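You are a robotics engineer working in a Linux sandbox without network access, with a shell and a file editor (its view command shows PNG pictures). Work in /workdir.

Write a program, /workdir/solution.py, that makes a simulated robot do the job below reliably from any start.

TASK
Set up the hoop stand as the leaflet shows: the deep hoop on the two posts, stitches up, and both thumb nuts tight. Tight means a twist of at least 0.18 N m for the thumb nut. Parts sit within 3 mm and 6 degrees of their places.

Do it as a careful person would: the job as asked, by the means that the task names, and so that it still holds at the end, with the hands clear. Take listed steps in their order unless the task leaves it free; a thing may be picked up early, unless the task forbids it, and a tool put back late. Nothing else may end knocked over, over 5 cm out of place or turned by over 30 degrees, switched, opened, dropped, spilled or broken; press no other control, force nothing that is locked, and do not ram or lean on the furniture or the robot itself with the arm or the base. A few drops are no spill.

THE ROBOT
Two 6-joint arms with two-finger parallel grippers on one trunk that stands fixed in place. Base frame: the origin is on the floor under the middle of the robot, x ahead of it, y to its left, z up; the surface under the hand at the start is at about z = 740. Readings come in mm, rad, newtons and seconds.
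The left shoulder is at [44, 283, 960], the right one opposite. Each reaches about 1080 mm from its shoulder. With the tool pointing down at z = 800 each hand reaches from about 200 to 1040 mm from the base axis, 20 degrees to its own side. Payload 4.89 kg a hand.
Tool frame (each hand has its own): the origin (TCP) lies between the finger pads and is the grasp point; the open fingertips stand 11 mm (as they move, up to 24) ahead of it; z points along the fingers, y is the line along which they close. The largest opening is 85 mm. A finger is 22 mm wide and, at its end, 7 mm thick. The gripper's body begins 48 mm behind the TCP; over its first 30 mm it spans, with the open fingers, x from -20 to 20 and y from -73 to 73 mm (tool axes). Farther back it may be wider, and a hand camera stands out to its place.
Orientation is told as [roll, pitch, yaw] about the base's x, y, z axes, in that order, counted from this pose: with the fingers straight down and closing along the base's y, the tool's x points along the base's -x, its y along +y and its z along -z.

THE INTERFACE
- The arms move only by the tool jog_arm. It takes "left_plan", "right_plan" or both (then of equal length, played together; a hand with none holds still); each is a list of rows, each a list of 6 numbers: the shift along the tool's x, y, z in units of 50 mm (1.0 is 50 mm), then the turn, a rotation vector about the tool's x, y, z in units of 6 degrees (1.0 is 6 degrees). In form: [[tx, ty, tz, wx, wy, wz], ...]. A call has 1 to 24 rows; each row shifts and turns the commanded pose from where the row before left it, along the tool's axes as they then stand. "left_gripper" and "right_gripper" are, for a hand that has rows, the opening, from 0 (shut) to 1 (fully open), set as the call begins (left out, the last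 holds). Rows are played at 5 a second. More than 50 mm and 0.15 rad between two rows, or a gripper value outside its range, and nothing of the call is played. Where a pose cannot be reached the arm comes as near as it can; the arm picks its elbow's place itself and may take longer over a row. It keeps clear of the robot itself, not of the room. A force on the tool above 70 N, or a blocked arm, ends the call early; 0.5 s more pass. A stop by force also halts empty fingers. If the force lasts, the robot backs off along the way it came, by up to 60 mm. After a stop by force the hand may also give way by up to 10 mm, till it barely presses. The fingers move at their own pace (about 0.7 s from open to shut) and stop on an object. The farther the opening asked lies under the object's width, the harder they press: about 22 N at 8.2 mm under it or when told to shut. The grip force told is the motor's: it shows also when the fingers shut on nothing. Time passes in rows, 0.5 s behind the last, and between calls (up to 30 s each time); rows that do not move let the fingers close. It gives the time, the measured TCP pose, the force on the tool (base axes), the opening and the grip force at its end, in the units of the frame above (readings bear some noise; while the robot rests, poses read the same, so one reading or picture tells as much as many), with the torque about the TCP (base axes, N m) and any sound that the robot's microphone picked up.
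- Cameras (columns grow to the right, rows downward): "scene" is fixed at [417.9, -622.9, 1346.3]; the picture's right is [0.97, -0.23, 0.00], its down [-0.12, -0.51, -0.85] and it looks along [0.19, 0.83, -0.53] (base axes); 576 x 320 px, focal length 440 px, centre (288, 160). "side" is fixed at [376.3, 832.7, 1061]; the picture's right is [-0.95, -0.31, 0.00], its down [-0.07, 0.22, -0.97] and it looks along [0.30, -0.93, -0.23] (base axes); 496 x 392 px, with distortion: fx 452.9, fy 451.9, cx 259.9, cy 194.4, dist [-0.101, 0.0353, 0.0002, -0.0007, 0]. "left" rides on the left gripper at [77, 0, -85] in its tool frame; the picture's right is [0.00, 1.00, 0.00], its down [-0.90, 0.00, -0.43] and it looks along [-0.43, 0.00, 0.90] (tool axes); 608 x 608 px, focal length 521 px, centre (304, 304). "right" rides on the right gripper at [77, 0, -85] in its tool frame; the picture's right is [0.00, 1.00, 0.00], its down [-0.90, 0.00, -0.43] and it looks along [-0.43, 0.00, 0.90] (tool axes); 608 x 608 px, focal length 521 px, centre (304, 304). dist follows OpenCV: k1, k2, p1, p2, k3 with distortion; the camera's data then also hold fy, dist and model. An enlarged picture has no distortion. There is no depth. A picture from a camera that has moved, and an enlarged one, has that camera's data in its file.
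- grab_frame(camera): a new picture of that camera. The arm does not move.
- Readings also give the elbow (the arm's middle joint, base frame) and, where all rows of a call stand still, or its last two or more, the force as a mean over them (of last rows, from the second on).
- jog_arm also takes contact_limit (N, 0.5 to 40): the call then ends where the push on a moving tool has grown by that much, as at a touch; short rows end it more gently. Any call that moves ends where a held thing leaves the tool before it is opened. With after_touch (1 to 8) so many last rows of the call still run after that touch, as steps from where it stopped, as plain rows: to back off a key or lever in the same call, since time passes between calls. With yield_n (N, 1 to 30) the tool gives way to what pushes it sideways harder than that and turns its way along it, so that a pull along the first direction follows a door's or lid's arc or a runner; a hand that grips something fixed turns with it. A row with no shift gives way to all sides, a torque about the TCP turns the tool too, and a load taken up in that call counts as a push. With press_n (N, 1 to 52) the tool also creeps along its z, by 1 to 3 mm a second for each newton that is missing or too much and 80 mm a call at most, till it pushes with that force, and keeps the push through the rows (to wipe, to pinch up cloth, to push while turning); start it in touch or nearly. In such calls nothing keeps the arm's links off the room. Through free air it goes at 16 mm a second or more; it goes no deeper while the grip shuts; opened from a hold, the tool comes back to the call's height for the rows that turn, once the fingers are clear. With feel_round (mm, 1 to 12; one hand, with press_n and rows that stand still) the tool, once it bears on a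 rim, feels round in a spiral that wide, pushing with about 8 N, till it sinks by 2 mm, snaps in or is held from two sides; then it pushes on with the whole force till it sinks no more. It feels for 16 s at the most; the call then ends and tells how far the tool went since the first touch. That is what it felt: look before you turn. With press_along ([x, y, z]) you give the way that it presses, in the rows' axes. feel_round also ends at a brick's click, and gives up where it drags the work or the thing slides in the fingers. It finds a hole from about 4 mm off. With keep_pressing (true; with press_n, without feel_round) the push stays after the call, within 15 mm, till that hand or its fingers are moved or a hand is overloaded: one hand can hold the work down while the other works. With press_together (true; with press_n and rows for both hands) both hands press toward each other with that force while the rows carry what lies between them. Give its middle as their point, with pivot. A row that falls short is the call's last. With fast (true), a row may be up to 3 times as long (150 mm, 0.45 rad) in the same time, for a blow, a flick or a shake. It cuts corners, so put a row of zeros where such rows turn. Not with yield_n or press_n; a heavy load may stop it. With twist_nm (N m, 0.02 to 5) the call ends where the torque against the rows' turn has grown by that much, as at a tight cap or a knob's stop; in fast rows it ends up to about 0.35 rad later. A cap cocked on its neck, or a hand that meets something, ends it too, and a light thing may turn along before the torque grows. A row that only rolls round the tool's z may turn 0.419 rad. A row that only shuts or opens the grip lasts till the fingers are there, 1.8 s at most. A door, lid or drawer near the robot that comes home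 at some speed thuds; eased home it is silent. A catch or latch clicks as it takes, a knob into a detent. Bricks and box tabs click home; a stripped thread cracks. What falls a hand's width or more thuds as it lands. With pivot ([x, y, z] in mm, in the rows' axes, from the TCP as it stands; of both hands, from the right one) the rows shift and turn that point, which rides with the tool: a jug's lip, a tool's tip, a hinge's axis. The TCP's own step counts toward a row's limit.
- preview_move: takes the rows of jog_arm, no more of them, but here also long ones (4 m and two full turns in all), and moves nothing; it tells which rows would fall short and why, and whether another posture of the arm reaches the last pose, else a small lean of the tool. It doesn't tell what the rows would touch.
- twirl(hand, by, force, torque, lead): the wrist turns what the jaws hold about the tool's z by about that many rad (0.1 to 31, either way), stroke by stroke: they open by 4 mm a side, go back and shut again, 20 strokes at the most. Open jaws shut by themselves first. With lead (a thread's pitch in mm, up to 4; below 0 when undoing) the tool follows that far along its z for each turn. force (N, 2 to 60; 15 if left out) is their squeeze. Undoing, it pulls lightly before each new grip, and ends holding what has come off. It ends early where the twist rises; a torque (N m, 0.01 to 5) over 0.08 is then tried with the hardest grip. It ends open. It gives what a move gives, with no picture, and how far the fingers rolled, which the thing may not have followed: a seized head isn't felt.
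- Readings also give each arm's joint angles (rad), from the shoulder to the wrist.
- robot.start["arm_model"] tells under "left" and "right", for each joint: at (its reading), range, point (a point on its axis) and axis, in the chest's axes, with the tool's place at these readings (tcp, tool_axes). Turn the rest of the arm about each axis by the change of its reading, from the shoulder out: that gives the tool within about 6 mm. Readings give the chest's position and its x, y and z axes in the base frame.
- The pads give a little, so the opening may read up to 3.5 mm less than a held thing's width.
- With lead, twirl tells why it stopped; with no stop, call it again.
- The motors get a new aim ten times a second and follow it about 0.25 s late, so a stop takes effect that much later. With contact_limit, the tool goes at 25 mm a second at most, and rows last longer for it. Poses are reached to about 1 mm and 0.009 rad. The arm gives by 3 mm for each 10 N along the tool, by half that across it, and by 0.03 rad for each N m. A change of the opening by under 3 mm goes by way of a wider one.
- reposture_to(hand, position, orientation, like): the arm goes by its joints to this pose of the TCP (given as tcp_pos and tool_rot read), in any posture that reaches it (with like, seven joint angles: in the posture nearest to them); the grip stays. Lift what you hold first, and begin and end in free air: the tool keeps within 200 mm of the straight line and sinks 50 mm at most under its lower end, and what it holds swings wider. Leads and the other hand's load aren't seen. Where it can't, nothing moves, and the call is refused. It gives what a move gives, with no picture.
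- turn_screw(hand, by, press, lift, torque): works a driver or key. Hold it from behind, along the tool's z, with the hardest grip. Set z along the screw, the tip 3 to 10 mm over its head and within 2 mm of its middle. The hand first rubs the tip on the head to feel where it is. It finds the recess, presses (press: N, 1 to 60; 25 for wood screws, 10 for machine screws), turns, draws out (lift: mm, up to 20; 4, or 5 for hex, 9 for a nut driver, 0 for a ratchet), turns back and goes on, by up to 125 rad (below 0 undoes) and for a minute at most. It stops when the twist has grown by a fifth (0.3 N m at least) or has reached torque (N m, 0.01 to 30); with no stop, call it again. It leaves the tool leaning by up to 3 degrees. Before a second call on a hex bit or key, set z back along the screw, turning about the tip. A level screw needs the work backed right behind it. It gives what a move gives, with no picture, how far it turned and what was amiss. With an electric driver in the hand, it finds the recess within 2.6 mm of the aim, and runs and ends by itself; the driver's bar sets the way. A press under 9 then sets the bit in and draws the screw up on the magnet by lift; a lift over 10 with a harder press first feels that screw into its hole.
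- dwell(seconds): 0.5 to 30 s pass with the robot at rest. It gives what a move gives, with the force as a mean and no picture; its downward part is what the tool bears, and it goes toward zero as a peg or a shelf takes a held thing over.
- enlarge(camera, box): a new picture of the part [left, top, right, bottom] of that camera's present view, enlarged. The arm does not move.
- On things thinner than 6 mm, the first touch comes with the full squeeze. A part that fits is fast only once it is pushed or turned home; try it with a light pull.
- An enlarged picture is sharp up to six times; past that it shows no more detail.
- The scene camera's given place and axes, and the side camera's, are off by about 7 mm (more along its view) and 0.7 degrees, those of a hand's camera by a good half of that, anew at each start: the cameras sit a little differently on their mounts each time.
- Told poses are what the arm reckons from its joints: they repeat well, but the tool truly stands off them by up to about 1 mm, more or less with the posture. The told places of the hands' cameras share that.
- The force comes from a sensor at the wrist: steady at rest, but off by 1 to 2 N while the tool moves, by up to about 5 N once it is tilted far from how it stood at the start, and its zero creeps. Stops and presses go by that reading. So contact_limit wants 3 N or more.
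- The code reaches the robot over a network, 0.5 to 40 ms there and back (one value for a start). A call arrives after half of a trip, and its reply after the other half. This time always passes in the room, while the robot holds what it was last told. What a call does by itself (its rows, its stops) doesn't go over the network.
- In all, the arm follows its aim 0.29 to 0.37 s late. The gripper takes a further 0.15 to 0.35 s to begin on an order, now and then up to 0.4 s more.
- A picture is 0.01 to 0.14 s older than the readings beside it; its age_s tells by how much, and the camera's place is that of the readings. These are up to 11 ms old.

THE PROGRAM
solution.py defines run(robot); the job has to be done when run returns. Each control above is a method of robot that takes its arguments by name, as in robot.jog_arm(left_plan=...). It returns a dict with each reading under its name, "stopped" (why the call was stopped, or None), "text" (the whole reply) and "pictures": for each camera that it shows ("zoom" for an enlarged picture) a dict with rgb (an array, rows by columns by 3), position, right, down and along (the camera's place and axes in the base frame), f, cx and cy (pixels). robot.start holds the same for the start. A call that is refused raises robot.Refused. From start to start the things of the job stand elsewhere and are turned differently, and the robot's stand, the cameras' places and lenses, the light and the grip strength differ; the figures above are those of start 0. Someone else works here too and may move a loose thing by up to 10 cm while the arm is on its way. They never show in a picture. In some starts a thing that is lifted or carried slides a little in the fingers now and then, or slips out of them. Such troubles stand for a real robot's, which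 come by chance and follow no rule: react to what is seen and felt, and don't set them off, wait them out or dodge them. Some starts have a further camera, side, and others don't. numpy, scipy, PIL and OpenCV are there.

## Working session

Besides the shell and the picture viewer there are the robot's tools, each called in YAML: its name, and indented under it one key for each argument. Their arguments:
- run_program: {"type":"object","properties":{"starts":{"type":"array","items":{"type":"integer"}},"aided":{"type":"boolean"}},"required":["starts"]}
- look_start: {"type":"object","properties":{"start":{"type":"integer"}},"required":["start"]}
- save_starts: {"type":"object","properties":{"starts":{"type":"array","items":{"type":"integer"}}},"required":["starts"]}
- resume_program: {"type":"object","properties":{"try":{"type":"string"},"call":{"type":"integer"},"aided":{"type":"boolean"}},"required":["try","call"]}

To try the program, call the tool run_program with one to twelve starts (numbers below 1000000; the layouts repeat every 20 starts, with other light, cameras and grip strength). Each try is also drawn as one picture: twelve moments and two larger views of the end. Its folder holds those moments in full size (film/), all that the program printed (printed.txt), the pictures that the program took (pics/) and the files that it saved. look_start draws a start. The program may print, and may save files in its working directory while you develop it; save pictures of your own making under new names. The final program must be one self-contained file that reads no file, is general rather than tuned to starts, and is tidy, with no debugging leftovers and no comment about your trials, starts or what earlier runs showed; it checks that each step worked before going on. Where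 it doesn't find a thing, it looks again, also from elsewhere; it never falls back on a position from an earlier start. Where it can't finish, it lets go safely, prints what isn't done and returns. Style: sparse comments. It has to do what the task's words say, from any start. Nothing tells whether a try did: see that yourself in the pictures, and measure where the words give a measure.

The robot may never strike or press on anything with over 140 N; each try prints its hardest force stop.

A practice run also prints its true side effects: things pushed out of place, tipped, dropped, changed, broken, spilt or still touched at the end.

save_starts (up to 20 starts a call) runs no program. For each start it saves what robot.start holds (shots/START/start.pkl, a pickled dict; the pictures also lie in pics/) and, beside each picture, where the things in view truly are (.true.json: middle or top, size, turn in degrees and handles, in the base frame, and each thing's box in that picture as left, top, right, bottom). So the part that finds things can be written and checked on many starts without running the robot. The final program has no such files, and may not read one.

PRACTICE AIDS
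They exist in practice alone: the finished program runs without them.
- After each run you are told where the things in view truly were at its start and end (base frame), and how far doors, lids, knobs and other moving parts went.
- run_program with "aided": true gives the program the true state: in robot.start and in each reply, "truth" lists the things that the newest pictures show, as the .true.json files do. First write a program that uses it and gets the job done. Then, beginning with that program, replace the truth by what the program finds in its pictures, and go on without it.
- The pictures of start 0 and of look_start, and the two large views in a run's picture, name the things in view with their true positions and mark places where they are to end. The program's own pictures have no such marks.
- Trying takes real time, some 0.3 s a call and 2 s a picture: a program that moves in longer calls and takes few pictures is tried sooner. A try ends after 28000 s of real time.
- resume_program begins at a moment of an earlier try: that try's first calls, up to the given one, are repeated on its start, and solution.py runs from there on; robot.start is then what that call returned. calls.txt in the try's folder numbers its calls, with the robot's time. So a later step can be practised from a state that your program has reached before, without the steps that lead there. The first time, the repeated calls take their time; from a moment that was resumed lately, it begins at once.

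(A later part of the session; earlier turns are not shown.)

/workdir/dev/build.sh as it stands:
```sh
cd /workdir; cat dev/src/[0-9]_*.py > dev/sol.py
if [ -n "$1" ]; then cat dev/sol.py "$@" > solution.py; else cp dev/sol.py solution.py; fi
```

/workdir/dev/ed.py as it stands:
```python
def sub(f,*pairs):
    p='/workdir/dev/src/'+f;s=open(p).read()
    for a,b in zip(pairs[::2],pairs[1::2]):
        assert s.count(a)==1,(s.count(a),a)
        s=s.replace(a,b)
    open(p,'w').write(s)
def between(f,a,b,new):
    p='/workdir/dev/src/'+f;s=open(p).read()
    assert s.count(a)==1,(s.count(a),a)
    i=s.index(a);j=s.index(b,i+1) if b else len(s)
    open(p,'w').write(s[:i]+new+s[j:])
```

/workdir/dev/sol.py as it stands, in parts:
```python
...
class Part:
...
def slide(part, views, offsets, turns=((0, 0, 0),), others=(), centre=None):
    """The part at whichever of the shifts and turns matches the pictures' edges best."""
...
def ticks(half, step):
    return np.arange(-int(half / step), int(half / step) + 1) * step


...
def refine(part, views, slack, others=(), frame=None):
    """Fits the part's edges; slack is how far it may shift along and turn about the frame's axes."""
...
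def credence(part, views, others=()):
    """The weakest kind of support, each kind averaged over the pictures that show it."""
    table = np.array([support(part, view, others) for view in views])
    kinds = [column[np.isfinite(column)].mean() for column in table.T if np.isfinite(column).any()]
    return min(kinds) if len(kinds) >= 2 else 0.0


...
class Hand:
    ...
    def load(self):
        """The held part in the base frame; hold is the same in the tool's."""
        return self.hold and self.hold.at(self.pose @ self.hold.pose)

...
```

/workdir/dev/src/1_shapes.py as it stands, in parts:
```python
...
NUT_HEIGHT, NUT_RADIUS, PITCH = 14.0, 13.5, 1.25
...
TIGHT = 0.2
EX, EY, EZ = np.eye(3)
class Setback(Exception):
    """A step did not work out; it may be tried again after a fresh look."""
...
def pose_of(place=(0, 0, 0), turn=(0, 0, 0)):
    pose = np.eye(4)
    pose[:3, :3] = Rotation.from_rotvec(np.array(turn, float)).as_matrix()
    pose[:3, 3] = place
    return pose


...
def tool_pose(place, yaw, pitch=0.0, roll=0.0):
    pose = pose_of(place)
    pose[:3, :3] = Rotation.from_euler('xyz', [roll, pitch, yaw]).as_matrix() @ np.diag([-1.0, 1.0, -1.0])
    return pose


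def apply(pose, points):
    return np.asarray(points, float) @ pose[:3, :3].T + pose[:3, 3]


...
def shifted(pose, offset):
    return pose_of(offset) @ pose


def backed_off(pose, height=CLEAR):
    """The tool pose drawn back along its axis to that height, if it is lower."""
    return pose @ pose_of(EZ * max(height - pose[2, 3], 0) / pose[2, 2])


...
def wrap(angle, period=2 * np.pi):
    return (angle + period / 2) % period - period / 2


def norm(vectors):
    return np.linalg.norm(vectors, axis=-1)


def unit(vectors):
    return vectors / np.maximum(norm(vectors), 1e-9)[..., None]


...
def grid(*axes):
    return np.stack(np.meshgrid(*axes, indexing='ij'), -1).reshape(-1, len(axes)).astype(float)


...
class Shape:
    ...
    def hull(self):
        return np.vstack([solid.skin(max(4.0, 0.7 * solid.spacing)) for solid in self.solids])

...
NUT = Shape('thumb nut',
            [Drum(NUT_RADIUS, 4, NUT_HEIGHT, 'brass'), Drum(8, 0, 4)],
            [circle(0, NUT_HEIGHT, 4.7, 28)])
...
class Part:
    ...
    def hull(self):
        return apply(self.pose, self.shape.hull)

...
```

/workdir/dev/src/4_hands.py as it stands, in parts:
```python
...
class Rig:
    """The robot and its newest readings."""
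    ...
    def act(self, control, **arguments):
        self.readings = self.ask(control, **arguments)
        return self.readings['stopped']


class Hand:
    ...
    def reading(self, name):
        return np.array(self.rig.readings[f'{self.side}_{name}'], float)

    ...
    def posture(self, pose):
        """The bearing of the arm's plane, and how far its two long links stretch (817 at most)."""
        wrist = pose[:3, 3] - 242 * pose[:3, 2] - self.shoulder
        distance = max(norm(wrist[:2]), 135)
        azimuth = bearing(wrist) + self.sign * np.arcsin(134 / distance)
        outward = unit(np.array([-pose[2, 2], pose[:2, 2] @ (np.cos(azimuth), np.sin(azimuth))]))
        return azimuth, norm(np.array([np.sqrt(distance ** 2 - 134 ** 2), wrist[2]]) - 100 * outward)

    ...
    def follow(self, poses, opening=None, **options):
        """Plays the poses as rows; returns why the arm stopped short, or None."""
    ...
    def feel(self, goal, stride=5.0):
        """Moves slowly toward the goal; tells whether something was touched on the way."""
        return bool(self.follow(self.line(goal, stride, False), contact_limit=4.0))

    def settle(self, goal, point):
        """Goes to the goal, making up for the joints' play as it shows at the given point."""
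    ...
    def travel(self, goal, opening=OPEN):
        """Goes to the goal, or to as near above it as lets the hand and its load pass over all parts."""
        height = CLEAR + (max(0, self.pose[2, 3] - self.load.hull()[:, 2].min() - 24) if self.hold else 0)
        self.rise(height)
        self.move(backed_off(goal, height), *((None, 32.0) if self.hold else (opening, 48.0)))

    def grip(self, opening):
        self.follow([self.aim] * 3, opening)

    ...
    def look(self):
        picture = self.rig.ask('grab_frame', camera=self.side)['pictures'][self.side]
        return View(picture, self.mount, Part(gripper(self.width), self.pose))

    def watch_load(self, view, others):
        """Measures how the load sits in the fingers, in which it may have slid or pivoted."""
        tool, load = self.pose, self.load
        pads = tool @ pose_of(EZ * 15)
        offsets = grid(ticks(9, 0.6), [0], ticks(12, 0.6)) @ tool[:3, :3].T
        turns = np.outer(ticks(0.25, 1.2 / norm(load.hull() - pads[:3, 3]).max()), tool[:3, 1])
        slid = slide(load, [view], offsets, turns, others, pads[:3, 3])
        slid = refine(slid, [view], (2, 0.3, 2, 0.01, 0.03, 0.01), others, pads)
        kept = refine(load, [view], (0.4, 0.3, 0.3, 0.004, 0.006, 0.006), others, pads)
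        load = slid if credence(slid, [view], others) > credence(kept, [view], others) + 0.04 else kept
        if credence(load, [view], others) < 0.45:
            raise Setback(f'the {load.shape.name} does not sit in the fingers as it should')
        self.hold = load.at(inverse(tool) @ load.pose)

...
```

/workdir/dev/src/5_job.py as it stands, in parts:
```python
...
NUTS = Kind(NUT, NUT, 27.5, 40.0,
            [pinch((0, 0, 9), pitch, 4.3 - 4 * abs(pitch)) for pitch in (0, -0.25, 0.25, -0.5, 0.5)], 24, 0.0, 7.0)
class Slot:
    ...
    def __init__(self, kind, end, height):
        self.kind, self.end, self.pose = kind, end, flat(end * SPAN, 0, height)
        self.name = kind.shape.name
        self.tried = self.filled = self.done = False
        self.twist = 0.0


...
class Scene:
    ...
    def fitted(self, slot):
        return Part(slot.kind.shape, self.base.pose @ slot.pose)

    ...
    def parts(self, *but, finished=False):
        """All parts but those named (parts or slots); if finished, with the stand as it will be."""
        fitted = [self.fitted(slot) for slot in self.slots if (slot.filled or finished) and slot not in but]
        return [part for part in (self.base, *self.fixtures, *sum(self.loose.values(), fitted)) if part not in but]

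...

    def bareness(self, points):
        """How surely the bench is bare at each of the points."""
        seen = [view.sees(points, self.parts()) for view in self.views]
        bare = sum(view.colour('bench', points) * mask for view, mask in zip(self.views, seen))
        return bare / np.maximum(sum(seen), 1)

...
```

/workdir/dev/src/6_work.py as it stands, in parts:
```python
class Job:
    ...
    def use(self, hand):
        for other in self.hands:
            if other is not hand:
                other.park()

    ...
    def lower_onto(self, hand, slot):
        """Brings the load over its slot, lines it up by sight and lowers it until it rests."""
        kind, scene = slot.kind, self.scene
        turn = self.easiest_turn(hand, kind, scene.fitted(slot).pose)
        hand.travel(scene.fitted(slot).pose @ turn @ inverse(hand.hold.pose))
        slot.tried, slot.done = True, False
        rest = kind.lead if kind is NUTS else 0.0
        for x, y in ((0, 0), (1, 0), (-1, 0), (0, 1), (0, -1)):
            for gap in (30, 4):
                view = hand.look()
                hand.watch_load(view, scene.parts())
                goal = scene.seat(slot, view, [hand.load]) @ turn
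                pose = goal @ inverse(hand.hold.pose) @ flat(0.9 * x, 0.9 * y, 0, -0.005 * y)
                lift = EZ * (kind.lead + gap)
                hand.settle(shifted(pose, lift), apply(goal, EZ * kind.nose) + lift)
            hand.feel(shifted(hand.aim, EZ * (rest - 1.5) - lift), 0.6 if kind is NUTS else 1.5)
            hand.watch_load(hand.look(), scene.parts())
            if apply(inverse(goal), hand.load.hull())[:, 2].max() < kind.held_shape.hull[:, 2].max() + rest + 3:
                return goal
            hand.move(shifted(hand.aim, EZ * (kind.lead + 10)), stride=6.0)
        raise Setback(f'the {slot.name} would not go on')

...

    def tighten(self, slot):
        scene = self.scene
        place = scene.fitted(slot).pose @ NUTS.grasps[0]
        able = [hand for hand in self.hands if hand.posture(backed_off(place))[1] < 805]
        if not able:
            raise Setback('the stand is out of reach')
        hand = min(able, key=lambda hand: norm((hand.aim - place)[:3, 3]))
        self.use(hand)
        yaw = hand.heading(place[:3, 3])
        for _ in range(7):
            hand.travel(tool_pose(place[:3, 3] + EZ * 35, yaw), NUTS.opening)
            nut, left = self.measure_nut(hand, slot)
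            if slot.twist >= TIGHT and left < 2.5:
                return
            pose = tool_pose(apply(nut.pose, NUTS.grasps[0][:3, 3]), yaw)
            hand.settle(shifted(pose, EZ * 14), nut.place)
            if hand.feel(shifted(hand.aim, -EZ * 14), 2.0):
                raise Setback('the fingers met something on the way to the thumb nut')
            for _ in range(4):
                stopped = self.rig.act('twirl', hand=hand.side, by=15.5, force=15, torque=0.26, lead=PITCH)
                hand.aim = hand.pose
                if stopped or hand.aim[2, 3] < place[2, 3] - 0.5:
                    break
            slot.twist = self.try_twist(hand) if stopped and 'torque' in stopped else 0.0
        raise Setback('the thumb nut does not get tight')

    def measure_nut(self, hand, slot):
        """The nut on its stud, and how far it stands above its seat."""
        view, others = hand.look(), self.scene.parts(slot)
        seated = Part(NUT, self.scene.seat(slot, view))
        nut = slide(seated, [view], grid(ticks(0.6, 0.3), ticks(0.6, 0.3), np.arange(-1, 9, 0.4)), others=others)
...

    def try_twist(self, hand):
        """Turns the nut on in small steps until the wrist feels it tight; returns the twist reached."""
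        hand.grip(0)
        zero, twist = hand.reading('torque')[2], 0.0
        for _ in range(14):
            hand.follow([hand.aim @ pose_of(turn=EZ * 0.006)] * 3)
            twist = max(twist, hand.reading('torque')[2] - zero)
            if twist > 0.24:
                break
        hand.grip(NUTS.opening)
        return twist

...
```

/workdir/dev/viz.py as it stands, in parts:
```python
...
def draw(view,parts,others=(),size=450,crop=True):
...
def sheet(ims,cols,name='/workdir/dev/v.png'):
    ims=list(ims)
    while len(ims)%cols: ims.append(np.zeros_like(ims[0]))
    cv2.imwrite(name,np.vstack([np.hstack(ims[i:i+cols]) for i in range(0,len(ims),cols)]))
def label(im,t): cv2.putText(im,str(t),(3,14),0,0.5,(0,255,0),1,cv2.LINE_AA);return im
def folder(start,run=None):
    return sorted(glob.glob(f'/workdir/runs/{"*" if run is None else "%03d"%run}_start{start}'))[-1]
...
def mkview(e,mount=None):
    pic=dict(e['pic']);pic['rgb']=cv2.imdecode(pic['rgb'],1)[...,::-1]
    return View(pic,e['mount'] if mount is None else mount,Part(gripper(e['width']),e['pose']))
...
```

View /workdir/runs/012_start1/film.png

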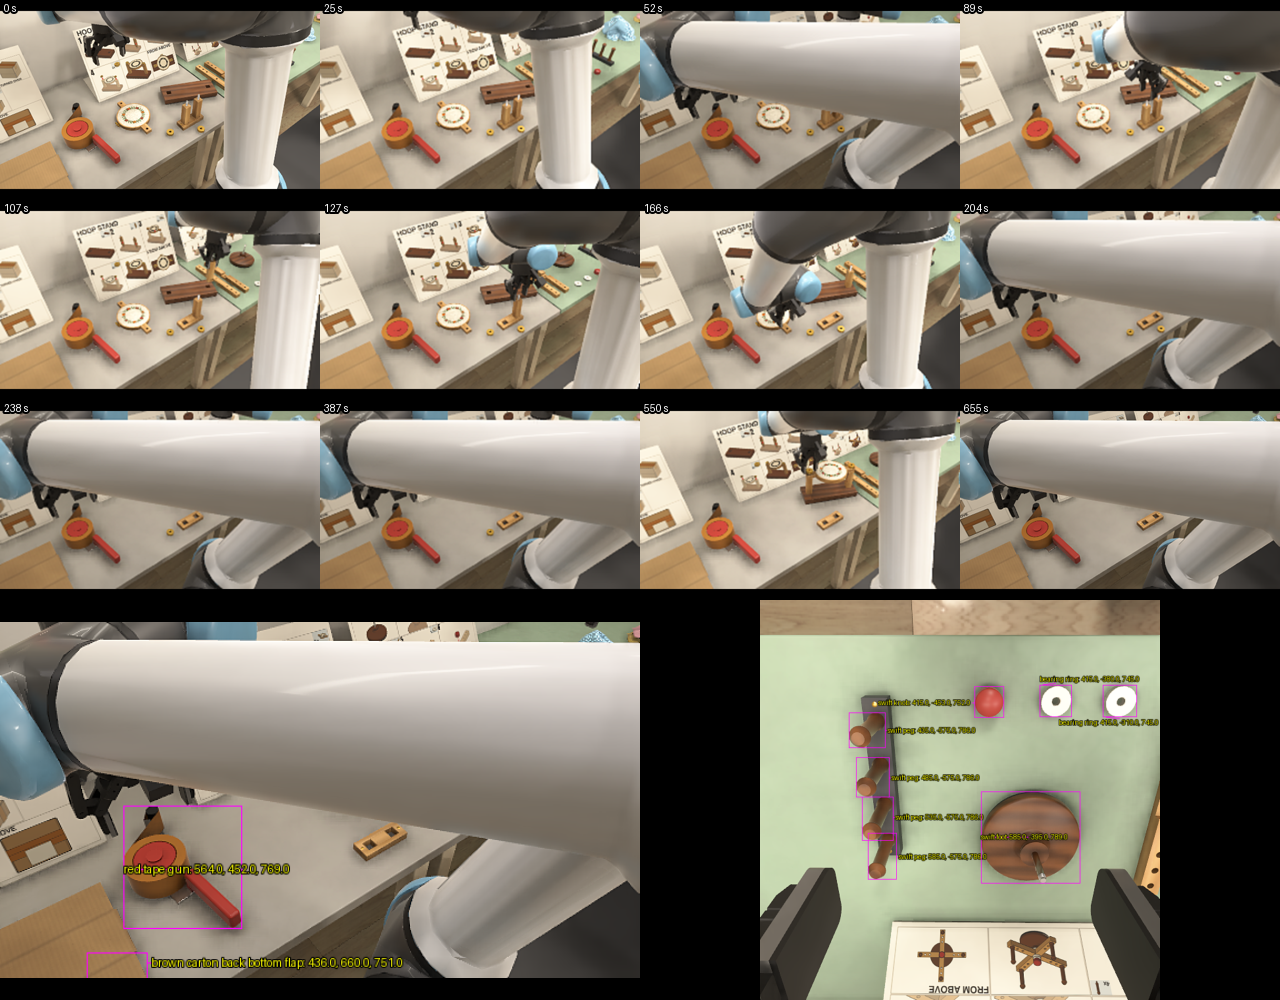

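```bash
cd /workdir; cat > dev/fits.py <<'E'
# usage: fits.py start[:run] view view ...   (suffix f = full picture)
from viz import *
import sol
a=[int(x) for x in sys.argv[1].split(':')];L=load(*a);F=[]
try:
    with open(folder(*a)+'/fits.pkl','rb') as f:
        while True: F.append(pickle.load(f))
except (EOFError,FileNotFoundError): pass
ims=[];n=len(sys.argv)-2;cols=min(n,4) if n!=6 else 3;size=min(560,1400//cols)
for k in sys.argv[2:]:
    i=int(k.rstrip('fn'));v=mkview(L[i])
    ims.append(label(draw(v,[Part(getattr(sol,s),p) for j,s,p in F if j==i and k[-1]!='n'],size=size,crop=k[-1] not in 'fn'),k))
sheet(ims,cols)
E
cd dev; python3 fits.py 1 19f 30 31 32 37 38 40 41; cd ..; grep -e '^  #' runs/012_start1/log.txt | sed 's/, / /g; s/jog_arm //' | awk '/contact_limit|twirl/{print; n=($0~/torque asked/)?4:0; next} n>0{print;n--}' | sed "s/{'contact_limit': 4.0}/CL/; s/{'by.*1.25}//" | cut -c1-210 | grep -v ' w 4[67]'
```

```text
  #55 l 18 CL t 117.4 [517.2 -89.7 846.1] [0.009 -0.007 -0.394] F [0.4 0.4 -0.6] T [-0.04 0.05 0.0] w 23.9 41.8 STOP stopped in row 18 (left hand): the force on the tool changed by as much as was asked; the com
  #63 l 9 CL t 127.0 [425.3 61.5 876.2] [-0.002 0.005 -0.007] F [0.9 0.5 -0.6] T [-0.06 0.12 0.03] w 45.6 0.1  
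  #66 l 8 CL t 130.1 [425.1 61.5 835.8] [-0.002 0.005 -0.007] F [1.0 0.8 -0.1] T [-0.11 0.16 0.0] w 45.6 0.1  
  #82 l 18 CL t 152.7 [584.5 73.6 845.8] [-0.005 0.005 -0.391] F [0.2 1.3 0.2] T [-0.16 0.04 0.01] w 23.9 42.0 STOP stopped in row 18 (left hand): the force on the tool changed by as much as was asked; the comm
  #90 l 23 CL t 165.9 [488.2 251.2 804.9] [-0.004 0.004 0.064] F [0.4 0.4 -0.6] T [-0.06 0.05 0.01] w 45.6 0.0  
  #93 l 9 CL t 169.4 [488.9 251.0 764.6] [-0.004 0.004 0.064] F [0.6 0.4 -0.4] T [-0.06 0.1 0.0] w 45.6 0.1  
  #106 l 19 CL t 194.0 [582.4 69.4 879.8] [0.0 -0.004 -1.958] F [0.5 1.3 0.1] T [-0.12 0.06 0.02] w 23.9 41.6 STOP stopped in row 19 (left hand): the force on the tool changed by as much as was asked; the comma
  #115 r 23 CL t 214.3 [365.8 86.5 807.6] [-0.002 -0.005 0.524] F [0.8 0.8 0.8] T [-0.11 0.13 0.02] w 39.6 0.1  
  #118 r 9 CL t 217.7 [365.6 87.7 768.0] [-0.002 -0.007 0.524] F [0.1 -0.5 0.1] T [0.06 0.04 0.02] w 39.6 0.0  
  #134 r 10 CL t 237.8 [516.9 -89.7 904.7] [-0.002 -0.009 1.189] F [0.3 -0.1 3.2] T [-0.01 0.07 0.0] w 26.7 41.7  
  #147 r 8 CL t 256.7 [516.6 -90.7 905.6] [0.005 -0.004 0.387] F [0.1 0.0 0.7] T [0.01 0.02 0.01] w 40.7 0.0  
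  #148 twirl r 0  t 322.0 [518.7 -90.6 903.5] [-0.007 -0.004 0.595] F [0.8 0.1 0.1] T [-0.02 0.12 -0.01] w 42.0 0.0  {'left_mean force': [-0.1 0.74 -0.18] 'right_mean force': [0.97 0.36 0.32] 'fingers rolled': 
  #149 twirl r 0  t 387.3 [516.3 -89.6 901.5] [-0.009 -0.004 0.799] F [-0.4 -0.2 -0.2] T [0.04 -0.04 0.01] w 41.6 0.1  {'left_mean force': [0.39 0.55 0.35] 'right_mean force': [0.06 0.15 -0.34] 'fingers rolled'
  #150 twirl r 0  t 415.3 [516.0 -89.7 901.8] [-0.008 -0.016 -0.121] F [0.2 0.5 0.2] T [-0.06 0.05 0.01] w 41.6 0.1 STOP the twist at the wrist rose to the torque asked for {'left_mean force': [0.59 0.36 -0.36]
  #151 r 3 {'right_gripper': 0.0} t 416.9 [516.0 -89.6 901.9] [-0.008 -0.016 -0.121] F [0.4 0.9 0.7] T [-0.08 0.08 0.0] w 27.6 41.9  {'left_mean force': [0.68 0.4 -0.2] 'right_mean force': [0.27 0.67 0.36]}
  #152 r 3 {} t 418.1 [516.0 -89.5 901.9] [-0.009 -0.015 -0.129] F [-0.3 -0.2 -0.1] T [0.08 -0.02 0.02] w 27.6 41.9  {'left_mean force': [0.74 0.14 -0.21] 'right_mean force': [-0.1 -0.06 -0.31]}
  #153 r 3 {} t 419.3 [516.0 -89.4 901.9] [-0.011 -0.016 -0.134] F [1.0 -0.1 -0.8] T [0.07 0.17 0.1] w 27.6 41.8  {'left_mean force': [0.56 -0.04 -0.18] 'right_mean force': [0.64 -0.06 -0.77]}
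  #154 r 3 {} t 420.6 [516.0 -89.3 901.9] [-0.011 -0.016 -0.138] F [0.8 0.4 -0.2] T [0.01 0.14 0.16] w 27.6 41.7  {'left_mean force': [0.57 0.11 -0.22] 'right_mean force': [0.81 0.17 -0.54]}
  #166 l 23 CL t 441.8 [422.4 190.6 807.7] [0.0 0.003 -0.26] F [0.4 0.8 0.4] T [-0.09 0.06 0.0] w 40.0 0.0  
  #169 l 8 CL t 444.9 [422.2 191.1 767.6] [0.0 0.003 -0.26] F [0.3 1.1 -0.8] T [-0.15 0.02 0.0] w 40.0 0.1  
  #186 l 10 CL t 468.2 [584.0 72.7 904.3] [0.002 -0.002 1.185] F [1.1 -0.2 2.7] T [0.03 0.11 -0.01] w 26.5 41.8  
  #199 l 8 CL t 485.5 [584.7 73.9 904.0] [0.002 0.0 -0.37] F [0.3 -0.4 -0.6] T [0.06 0.03 0.01] w 40.7 0.2  
  #200 twirl l 0  t 549.7 [584.2 73.9 902.0] [0.016 0.018 -0.164] F [0.1 -0.3 -0.5] T [0.04 0.02 -0.02] w 41.6 0.0  {'left_mean force': [0.56 -0.03 -0.77] 'right_mean force': [1.01 -0.74 -0.03] 'fingers rolled'
  #201 twirl l 0  t 613.9 [585.6 72.5 900.0] [0.026 0.017 0.042] F [0.4 0.1 -0.7] T [0.0 0.05 -0.01] w 42.0 0.1  {'left_mean force': [0.54 -0.08 -0.51] 'right_mean force': [0.83 -0.73 -0.73] 'fingers rolled': 1
  #202 twirl l 0  t 641.6 [585.4 72.5 899.2] [0.01 0.04 -0.715] F [0.2 0.3 -1.3] T [-0.02 0.03 -0.01] w 40.7 0.1 STOP the twist at the wrist rose to the torque asked for {'left_mean force': [0.41 0.14 -0.91] 'r
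  #203 l 3 {'left_gripper': 0.0} t 643.2 [585.5 72.5 899.2] [0.01 0.04 -0.715] F [0.7 0.9 -0.8] T [0.01 -0.05 0.01] w 27.6 41.7  {'left_mean force': [0.38 0.1 -1.1] 'right_mean force': [1.01 -0.39 -0.25]}
  #204 l 3 {} t 644.5 [585.5 72.5 899.2] [0.01 0.04 -0.719] F [1.2 0.5 -0.3] T [-0.06 0.08 0.23] w 27.6 41.8  {'left_mean force': [0.61 -0.09 -0.59] 'right_mean force': [0.72 -0.16 -0.51]}
  #205 l 3 {} t 645.7 [585.5 72.5 899.2] [0.01 0.04 -0.721] F [0.8 1.3 -0.6] T [-0.23 0.1 0.22] w 27.6 42.0  {'left_mean force': [0.27 0.17 -0.2] 'right_mean force': [0.78 -0.21 -0.87]}
  #206 l 3 {} t 646.9 [585.6 72.5 899.2] [0.01 0.04 -0.724] F [0.9 1.3 -0.9] T [-0.05 0.05 0.26] w 27.6 41.9  {'left_mean force': [0.61 0.64 -0.32] 'right_mean force': [0.61 -0.4 -0.9]}
```

View /workdir/dev/v.png

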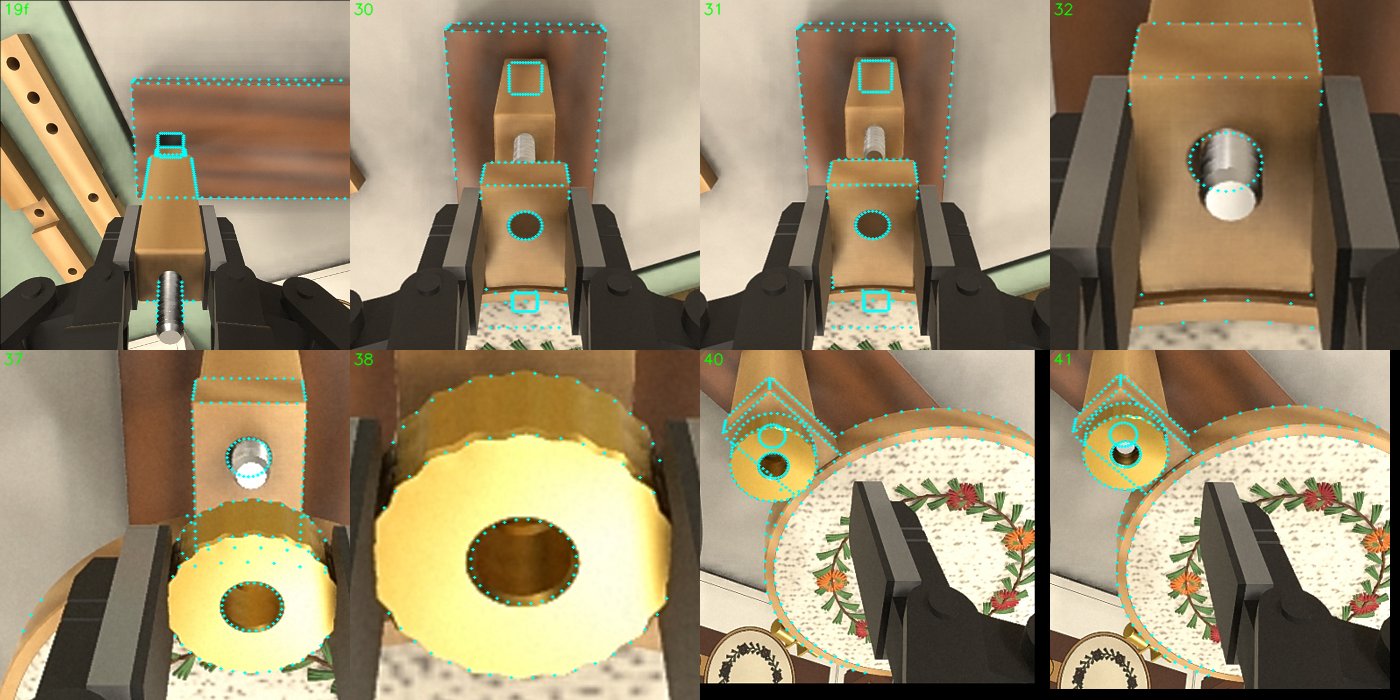

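```bash
cd /workdir/dev; python3 - <<'E'
from ed import *
between('6_work.py',"    def tighten(","    def try_twist",'''    def tighten(self, slot):
        """Runs the nut down until the wrist feels it tight and the camera sees it on its seat."""
        scene = self.scene
        place = scene.fitted(slot).pose @ NUTS.grasps[0]
        able = [hand for hand in self.hands if hand.posture(backed_off(place))[1] < 805]
        if not able:
            raise Setback('the stand is out of reach')
        hand = min(able, key=lambda hand: norm((hand.aim - place)[:3, 3]))
        self.use(hand)
        heading = hand.heading(place[:3, 3])
        yaw, twist = heading + wrap(scene.base.yaw + 0.3 - heading, np.pi), 0.0
        for _ in range(5):
            hand.travel(tool_pose(place[:3, 3] + EZ * 35, yaw), NUTS.opening)
            seat, proud = scene.measure_nut(slot, hand.look())
            if twist >= TIGHT and proud < 2.5:
                return
            pose = tool_pose(apply(seat, NUTS.grasps[0][:3, 3] + EZ * 2), yaw)
            hand.settle(shifted(pose, EZ * 20), seat[:3, 3])
            if hand.feel(shifted(hand.aim, -EZ * 20), 2.0):
                raise Setback('the fingers met something on the way to the thumb nut')
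            for _ in range(8):
                stopped = self.rig.act('twirl', hand=hand.side, by=7.8, force=15, torque=0.26, lead=PITCH)
                hand.aim = hand.pose
                hand.settle(pose, seat[:3, 3])
                if stopped:
                    break
            twist = self.try_twist(hand)
        raise Setback('the thumb nut does not get tight')

''')
sub('5_job.py',"        self.twist = 0.0\n","","    def bareness(",'''    def measure_nut(self, slot, view):
        """The nut's seat, and how far above it the nut stands."""
        seated, others = Part(NUT, self.seat(slot, view)), self.parts(slot)
        nut = slide(seated, [view], grid(ticks(0.6, 0.3), ticks(0.6, 0.3), np.arange(-1, 9, 0.4)), others=others)
        nut = refine(nut, [view], (0.2, 0.2, 2, 0, 0, 0), others)
        if credence(nut, [view], others) < 0.4:
            raise Setback('the thumb nut is not on its stud')
        sight, offset = unit(view.eye - nut.place), nut.place - seated.place
        return seated.pose, offset[2] - sight[2] * (offset[:2] @ sight[:2]) / (sight[:2] @ sight[:2])

    def bareness(''')
sub('6_work.py',"kind.held_shape.hull[:, 2].max() + rest + 3:","kind.held_shape.hull[:, 2].max() + rest + kind.lead / 2:")
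sub('4_hands.py',"(2, 0.3, 2, 0.01, 0.03, 0.01)","(2, 0.2, 2, 0.002, 0.03, 0.001)","(0.4, 0.3, 0.3, 0.004, 0.006, 0.006)","(0.5, 0.3, 0.5, 0.002, 0.005, 0.001)")
E
cat > x_quick.py <<'E'

Job.tighten = lambda self, slot: None
E
cat > x_strip.py <<'E'

def run(robot):
    rig = Rig(robot); rig.readings = dict(rig.readings, arm_model={'right': {'point': [[60, -420, 0]]}})
    h = Hand(rig, 'right')
    p = tool_pose((517.3, -89.7, 899), -0.1)
    def tw(by, tq):
        h.settle(p, p[:3, 3])
        s = rig.act('twirl', hand='right', by=by, force=15, torque=tq, lead=PITCH); h.aim = h.pose
        print(tq, s, rig.readings['fingers rolled'], rig.readings['strokes'], [l for l in rig.readings['text'].splitlines() if 'sound' in l or 'crack' in l])
    def roll(step, n):
        h.settle(p, p[:3, 3]); h.grip(0); o = []
        for _ in range(n):
            h.follow([h.aim @ pose_of(turn=EZ * step)] * 3); o.append(h.reading('torque')[2])
        h.grip(41); print(step, np.round(o, 2).tolist())
    roll(-0.01, 25)
    roll(0.01, 50)
    for tq in (0.4, 0.6, 0.9, 1.5): tw(3, tq)
    roll(0.01, 15)
E
sh build.sh dev/dbg.py dev/x_strip.py; grep -n twirl ../runs/012_start1/calls.txt | cut -c1-80 | head -3
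```

```text
148:148 322.0 s twirl
149:149 387.3 s twirl
150:150 415.3 s twirl
```

resume_program:
  try: "012_start1"
  call: 150
  aided: true

```text
start 1: the program ran to its end; ended at 646 s after 128 calls; force stops 0; side effects: none; picture: runs/013_start1/film.png
truly, at the start (base frame, mm): hoop stand base middle [551.0, -8.0, 755.0], turned 68.0 degrees; square post middle [425.0, 118.0, 803.0], turned -90.0 degrees; square post middle [425.0, 62.0, 803.0], turned -90.0 degrees; deep embroidery hoop middle [572.0, 263.0, 748.0], turned 4.0 degrees; thumb nut middle [367.0, 87.0, 747.0], turned 108.0 degrees; thumb nut middle [422.0, 190.0, 747.0], turned 24.0 degrees; red tape gun middle [564.0, 452.0, 769.0], turned 10.0 degrees; notched arm middle [540.0, -169.0, 750.0], turned -180.0 degrees; notched arm middle [540.0, -227.0, 750.0], turned 180.0 degrees; hoop stand leaflet middle [813.0, 118.0, 873.0], turned -93.0 degrees; skein swift leaflet middle [834.0, -375.0, 873.0], turned -90.0 degrees; swift foot middle [585.0, -395.0, 789.0], turned -90.0 degrees; brown carton right wall middle [520.0, 630.0, 744.0], turned to 2.0 degrees (shut 90.0, open 0.0); brown carton back top flap middle [604.0, 660.0, 751.0], turned to 0.0 degrees (shut 90.0, open 0.0)
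truly, at the end (base frame, mm): hoop stand base middle [551.0, -8.0, 755.0], turned 68.0 degrees; square post middle [518.0, -89.0, 813.0], turned -24.0 degrees; square post middle [584.0, 74.0, 813.0], turned -112.0 degrees; deep embroidery hoop middle [556.0, -10.0, 863.0], turned -112.0 degrees; thumb nut middle [518.0, -89.0, 876.0], turned 101.0 degrees; thumb nut middle [422.0, 190.0, 747.0], turned 24.0 degrees; notched arm middle [540.0, -169.0, 750.0], turned -180.0 degrees; notched arm middle [540.0, -227.0, 750.0], turned 180.0 degrees; red tape gun middle [564.0, 452.0, 769.0], turned 10.0 degrees; swift foot middle [585.0, -395.0, 789.0], turned -90.0 degrees; brown carton back bottom flap middle [436.0, 660.0, 751.0], turned to 0.0 degrees (shut 90.0, open 0.0); brown carton right wall middle [520.0, 630.0, 744.0], turned to 2.0 degrees (shut 90.0, open 0.0); brown carton back wall middle [520.0, 660.0, 751.0], turned to 178.0 degrees (shut 90.0, open 0.0); hoop stand leaflet middle [813.0, 118.0, 873.0], turned -93.0 degrees; brown carton back top flap middle [604.0, 660.0, 751.0], turned to 0.0 degrees (shut 90.0, open 0.0); skein swift leaflet middle [834.0, -375.0, 873.0], turned -90.0 degrees
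truly, parts that move: brown carton right wall turns from 90 (shut) to 0 (open) degrees: 2 at the start, 2 to 2 on the way, 2 at the end; brown carton back top flap turns from 90 (shut) to 0 (open) degrees: 0 at the start, 0 to 0 on the way, 0 at the end; brown carton back wall turns from 90 (shut) to 0 (open) degrees: 178 at the start, 178 to 178 on the way, 178 at the end; brown carton back bottom flap turns from 90 (shut) to 0 (open) degrees: 0 at the start, 0 to 0 on the way, 0 at the end
-0.01 [-0.08, -0.07, -0.04, -0.06, -0.05, -0.07, -0.03, 0.0, 0.07, 0.03, -0.01, -0.02, -0.05, -0.05, -0.04, -0.06, -0.05, -0.05, -0.12, -0.18, -0.26, -0.14, -0.14, -0.26, -0.07]
0.01 [0.12, 0.18, 0.27, 0.34, 0.37, 0.35, 0.36, 0.34, 0.34, 0.32, 0.34, 0.34, 0.32, 0.3, 0.32, 0.34, 0.3, 0.3, 0.3, 0.29, 0.29, 0.28, 0.28, 0.25, 0.24, 0.23, 0.22, 0.15, 0.23, 0.19, 0.21, 0.19, 0.09, 0.15, 0.14, 0.12, 0.1, 0.1, 0.09, 0.08, 0.06, 0.04, 0.03, 0.01, 0.02, -0.06, -0.02, -0.01, -0.01, 0.01]
0.4 the twist at the wrist rose to the torque asked for 0.017 2 []
0.6 None 3.002 3 []
0.9 None 3.002 3 []
1.5 None 3.002 3 []
0.01 [0.19, 0.35, 0.4, 0.45, 0.46, 0.46, 0.48, 0.5, 0.51, 0.52, 0.55, 0.55, 0.55, 0.5, 0.54]
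```

```bash
cd /workdir; wc -l dev/src/*; cat dev/src/1_shapes.py
```

```text
  318 dev/src/1_shapes.py
  220 dev/src/2_vision.py
   96 dev/src/3_search.py
  164 dev/src/4_hands.py
  154 dev/src/5_job.py
  242 dev/src/6_work.py
 1194 total
"""Assembles the hoop stand: posts into the base, hoop onto the studs, thumb nuts tight.

Lengths are in mm, angles in rad; poses are 4x4 matrices in the base frame.
"""
import functools
import itertools

import cv2
import numpy as np
from scipy import ndimage
from scipy.optimize import least_squares
from scipy.spatial.transform import Rotation

BENCH = 740.0
BASE_HEIGHT = 30.0
SPAN = 88.0
TENON, POST_BODY, STUD_TIP = 20.0, 85.0, 107.0
TAB, CLOTH = 14.0, 16.0
NUT_HEIGHT, NUT_RADIUS, PITCH = 14.0, 13.5, 1.25
OPEN = 85.0
CLEAR = 920.0
CREDIBLE = 0.58
TIGHT = 0.2
EX, EY, EZ = np.eye(3)


class Setback(Exception):
    """A step did not work out; it may be tried again after a fresh look."""


# ---------------------------------------------------------------- poses

def pose_of(place=(0, 0, 0), turn=(0, 0, 0)):
    pose = np.eye(4)
    pose[:3, :3] = Rotation.from_rotvec(np.array(turn, float)).as_matrix()
    pose[:3, 3] = place
    return pose


def flat(x, y, z, yaw=0.0):
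    return pose_of((x, y, z), EZ * yaw)


def tool_pose(place, yaw, pitch=0.0, roll=0.0):
    pose = pose_of(place)
    pose[:3, :3] = Rotation.from_euler('xyz', [roll, pitch, yaw]).as_matrix() @ np.diag([-1.0, 1.0, -1.0])
    return pose


def apply(pose, points):
    return np.asarray(points, float) @ pose[:3, :3].T + pose[:3, 3]


def inverse(pose):
    return np.linalg.inv(pose)


def shifted(pose, offset):
    return pose_of(offset) @ pose


def backed_off(pose, height=CLEAR):
    """The tool pose drawn back along its axis to that height, if it is lower."""
    return pose @ pose_of(EZ * max(height - pose[2, 3], 0) / pose[2, 2])


def lean(pose):
    return np.arccos(np.clip(-pose[2, 2], -1, 1))


def turned(pose, turn, centre):
    return pose_of(centre, turn) @ pose_of(-np.asarray(centre)) @ pose


def turn_between(a, b):
    return Rotation.from_matrix(b[:3, :3] @ a[:3, :3].T).as_rotvec()


def bearing(vector):
    return np.arctan2(vector[1], vector[0])


def wrap(angle, period=2 * np.pi):
    return (angle + period / 2) % period - period / 2


def norm(vectors):
    return np.linalg.norm(vectors, axis=-1)


def unit(vectors):
    return vectors / np.maximum(norm(vectors), 1e-9)[..., None]


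def spokes(count):
    angles = np.arange(count) * 2 * np.pi / count
    return np.c_[np.cos(angles), np.sin(angles), np.zeros(count)]


def spread(half, spacing):
    """Evenly spaced samples within [-half, half], clear of the ends."""
    count = max(2, int(round(2 * half / spacing)))
    return (np.arange(count) + 0.5) * 2 * half / count - half


def grid(*axes):
    return np.stack(np.meshgrid(*axes, indexing='ij'), -1).reshape(-1, len(axes)).astype(float)


# ---------------------------------------------------------------- shapes

class Box:
    def __init__(self, centre, half, colour=None, bevel=0.0, spacing=2.5):
        self.centre, self.half = np.array(centre, float), np.array(half, float)
        self.colour, self.bevel, self.spacing = colour, bevel, spacing

    def excess(self, local):
        return np.abs(local) - self.half

    def distance(self, points):
        excess = self.excess(points - self.centre)
        return norm(np.maximum(excess, 0)) + np.minimum(excess.max(-1), 0)

    def span(self, origin, rays, grow):
        half = self.half + grow
        ends = (np.array([-half, half])[:, None] - origin) / np.where(np.abs(rays) < 1e-9, 1e-9, rays)
        return ends.min(0).max(-1), ends.max(0).min(-1)

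    def hides(self, eye, points, grow):
        enter, leave = self.span(eye - self.centre, points - eye, grow - 0.5 * self.bevel)
        return (enter < leave) & (enter < 1) & (enter > 0)

    def rims(self):
        """Yields edge samples as (points, the normals of the two faces, how far those extend)."""
        axes, core = np.eye(3), self.half - self.bevel
        for i, j, k in ((0, 1, 2), (1, 2, 0), (2, 0, 1)):
            for a, b in itertools.product((-axes[j], axes[j]), (-axes[k], axes[k])):
                points = np.outer(spread(core[i] - 1, self.spacing), axes[i]) + (a + b) * core
                yield points + self.centre, a + 0 * points, b + 0 * points, 2 * core[k], 2 * core[j]

    def edges(self, eye, focal):
        """Yields (points, tangents) on the outline and on the creases that stand clear of it."""
        for points, a, b, extent_a, extent_b in self.rims():
            sight, scale = unit(eye - points), focal / norm(eye - points)
            seen_a, seen_b = (sight * a).sum(1), (sight * b).sum(1)
            tangents = np.cross(a, b)
            outward = unit(np.cross(tangents, sight))
            outward *= np.sign((outward * (a + b)).sum(1))[:, None]
            keep = seen_a * seen_b < 0
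            if self.bevel < 1:
                keep |= np.minimum(seen_a * extent_a, seen_b * extent_b) * scale > 7
            outward[seen_a * seen_b >= 0] = unit(a + b)[seen_a * seen_b >= 0]
            yield (points + self.bevel * outward)[keep], tangents[keep]

    def skin(self, spacing, inset=0.0):
        """Points on the faces, that far from their borders."""
        faces = []
        for axis in range(3):
            ticks = [np.linspace(inset - h, h - inset, int(2 * (h - inset) / spacing) + 2) for h in self.half]
            ticks[axis] = [-self.half[axis], self.half[axis]]
            faces.append(grid(*ticks))
        return np.vstack(faces) + self.centre


class Drum(Box):
    """A cylinder along z."""

    def __init__(self, radius, low, high, colour=None, spacing=2.0):
        super().__init__((0, 0, (low + high) / 2), (radius, radius, (high - low) / 2), colour, 0.0, spacing)

    def excess(self, local):
        return np.stack([norm(local[..., :2]), np.abs(local[..., 2])], -1) - self.half[1:]

    def span(self, origin, rays, grow):
        enter, leave = super().span(origin, rays, grow)
        a, b = (rays[:, :2] ** 2).sum(1) + 1e-9, rays[:, :2] @ origin[:2]
        root = np.sqrt(np.maximum(b * b - a * (origin[:2] @ origin[:2] - (self.half[0] + grow) ** 2), 0))
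        return np.maximum(enter, (-b - root) / a), np.minimum(leave, (-b + root) / a)

    def rims(self):
        radius, _, height = self.half
        radial = spokes(int(2 * np.pi * radius / self.spacing))
        for cap in (-EZ, EZ):
            yield self.centre + radial * radius + cap * height, cap + 0 * radial, radial, 2 * radius, 2 * height

    def edges(self, eye, focal):
        radius, _, height = self.half
        if self.colour != 'steel':
            yield from super().edges(eye, focal)
        if norm(eye[:2]) > radius + 0.2 * norm(eye - self.centre):
            for angle in bearing(eye) + np.array([-1, 1]) * np.arccos(radius / norm(eye[:2])):
                points = grid([radius * np.cos(angle)], [radius * np.sin(angle)], spread(height - 1, self.spacing))
                yield points + self.centre, EZ + 0 * points

    def skin(self, spacing, inset=0.0):
        radius, _, height = self.half
        rings = [(radius, z) for z in np.linspace(inset - height, height - inset, int(2 * height / spacing) + 2)]
        rings += itertools.product(np.arange(radius - inset, 0, -spacing), (-height, height))
        return np.vstack([spokes(int(2 * np.pi * r / spacing) + 4) * r + EZ * z for r, z in rings]) + self.centre


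def circle(x, z, radius, count):
    radial = spokes(count)
    return radial * radius + (x, 0, z), np.cross(EZ, radial)


def square(x, z, half, spacing):
    along = spread(half - 1, spacing)
    tangents = np.repeat(spokes(4), len(along), 0)
    return tangents * np.tile(along, 4)[:, None] + np.cross(tangents, EZ) * half + (x, 0, z), tangents


class Shape:
    """Solids, and marks (the rims of holes and the like) on faces that look up."""

    def __init__(self, name, solids, marks=()):
        self.name, self.solids, self.marks = name, solids, marks

    def skins(self):
        return [solid.skin(2.5 * solid.spacing, min(3.0, solid.half.min())) for solid in self.solids]

    def hull(self):
        return np.vstack([solid.skin(max(4.0, 0.7 * solid.spacing)) for solid in self.solids])

    def distance(self, points):
        return np.min([solid.distance(points) for solid in self.solids], 0)

    def hides(self, eye, points, grow=-0.4):
        return np.any([solid.hides(eye, points, grow) for solid in self.solids], 0)

    def edges(self, eye, focal):
        """Visible edge samples: points, tangents, and which of them lie on marks."""
        lines = [line for solid in self.solids if solid.colour for line in solid.edges(eye, focal)]
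        first_mark = sum(len(points) for points, _ in lines)
        lines += [mark for mark in self.marks if unit(eye - mark[0][0])[2] > 0.25]
        points, tangents = (np.vstack(column) for column in zip(*lines))
        seen = ~self.hides(eye, points)
        return points[seen], tangents[seen], (np.arange(len(points)) >= first_mark)[seen]


BASE = Shape('base',
             [Box((0, 0, -12), (115, 45, 12), 'walnut', 0.0, 7.0), Box((0, 0, -27), (112, 42, 3))],
             [square(side * SPAN, 0, 9.5, 1.5) for side in (-1, 1)])
POST, LOOSE_POST = (Shape('post',
                          [Box((0, 0, POST_BODY / 2), (12, 12, POST_BODY / 2), 'beech', 1.5),
                           Box((0, 0, 1 - TENON / 2), (9, 9, TENON / 2 + 1), tenon_colour, 1.0, 1.5),
                           Drum(3.9, POST_BODY, STUD_TIP - 1, 'steel')],
                          [circle(0, STUD_TIP, 3.0, 16)]) for tenon_colour in (None, 'beech'))
HOOP = Shape('hoop',
             [Drum(66, 0, CLOTH, 'cloth', 6.0), Box((0, 0, 8), (15, 77, 5))]
             + [Box((side * 82, 0, TAB / 2), (19, 12, TAB / 2), 'beech', 0.0, 2.0) for side in (-1, 1)],
             [circle(0, CLOTH, 62, 64)] + [circle(side * SPAN, TAB, 4.7, 28) for side in (-1, 1)])
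NUT = Shape('thumb nut',
            [Drum(NUT_RADIUS, 4, NUT_HEIGHT, 'brass'), Drum(8, 0, 4)],
            [circle(0, NUT_HEIGHT, 4.7, 28)])
RACK = Shape('rack', [Box((0, 0, 8), (52, 19, 8))])
LEAFLET = Shape('leaflet', [Box((1, 0, 170), (1, 600, 170), spacing=20.0)])


def fingertip(opening):
    """How far the fingertips stand ahead of the TCP."""
    return np.sqrt(57.0 ** 2 - (opening / 2 - 6.5) ** 2) - 33.3


@functools.lru_cache(32)
def gripper(opening, trail=0.0):
    """The gripper, drawn out backward by trail to cover its way in."""
    tip, gap = fingertip(opening), opening / 2
    solids = []
    for side in (-1, 1):
        solids += [Box((0, side * (gap + 4), tip - 19), (11, 4, 19)),
                   Box((0, side * (gap + 11), tip - 26), (8, 4, 20)),
                   Box((0, side * (gap + 15), tip - 50), (17, 16, 12)),
                   Box((0, side * 36, -78), (20, 36, 34))]
    solids += [Drum(42, -200, -72), Box((-45, 0, -107), (9, 21, 22)), Box((70, 0, -100), (30, 22, 25))]
    for solid in solids:
        solid.centre[2] -= trail / 2
        solid.half[2] += trail / 2
    return Shape('gripper', solids)


class Part:
    def __init__(self, shape, pose):
        self.shape, self.pose = shape, pose

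    @property
    def place(self):
        return self.pose[:3, 3]

    @property
    def middle(self):
        return apply(self.pose, self.shape.solids[0].centre)

    @property
    def yaw(self):
        return bearing(self.pose[:3, 0])

    @property
    def tilt(self):
        return np.arccos(np.clip(self.pose[2, 2], -1, 1))

    def at(self, pose):
        return Part(self.shape, pose)

    def point(self, x=0.0, y=0.0, z=0.0):
        return apply(self.pose, (x, y, z))

    def hull(self):
        return apply(self.pose, self.shape.hull)

    def distance(self, points):
        return self.shape.distance(apply(inverse(self.pose), points))

    def hides(self, eye, points):
        into = inverse(self.pose)
        return self.shape.hides(apply(into, eye), apply(into, points), 0.7)
```

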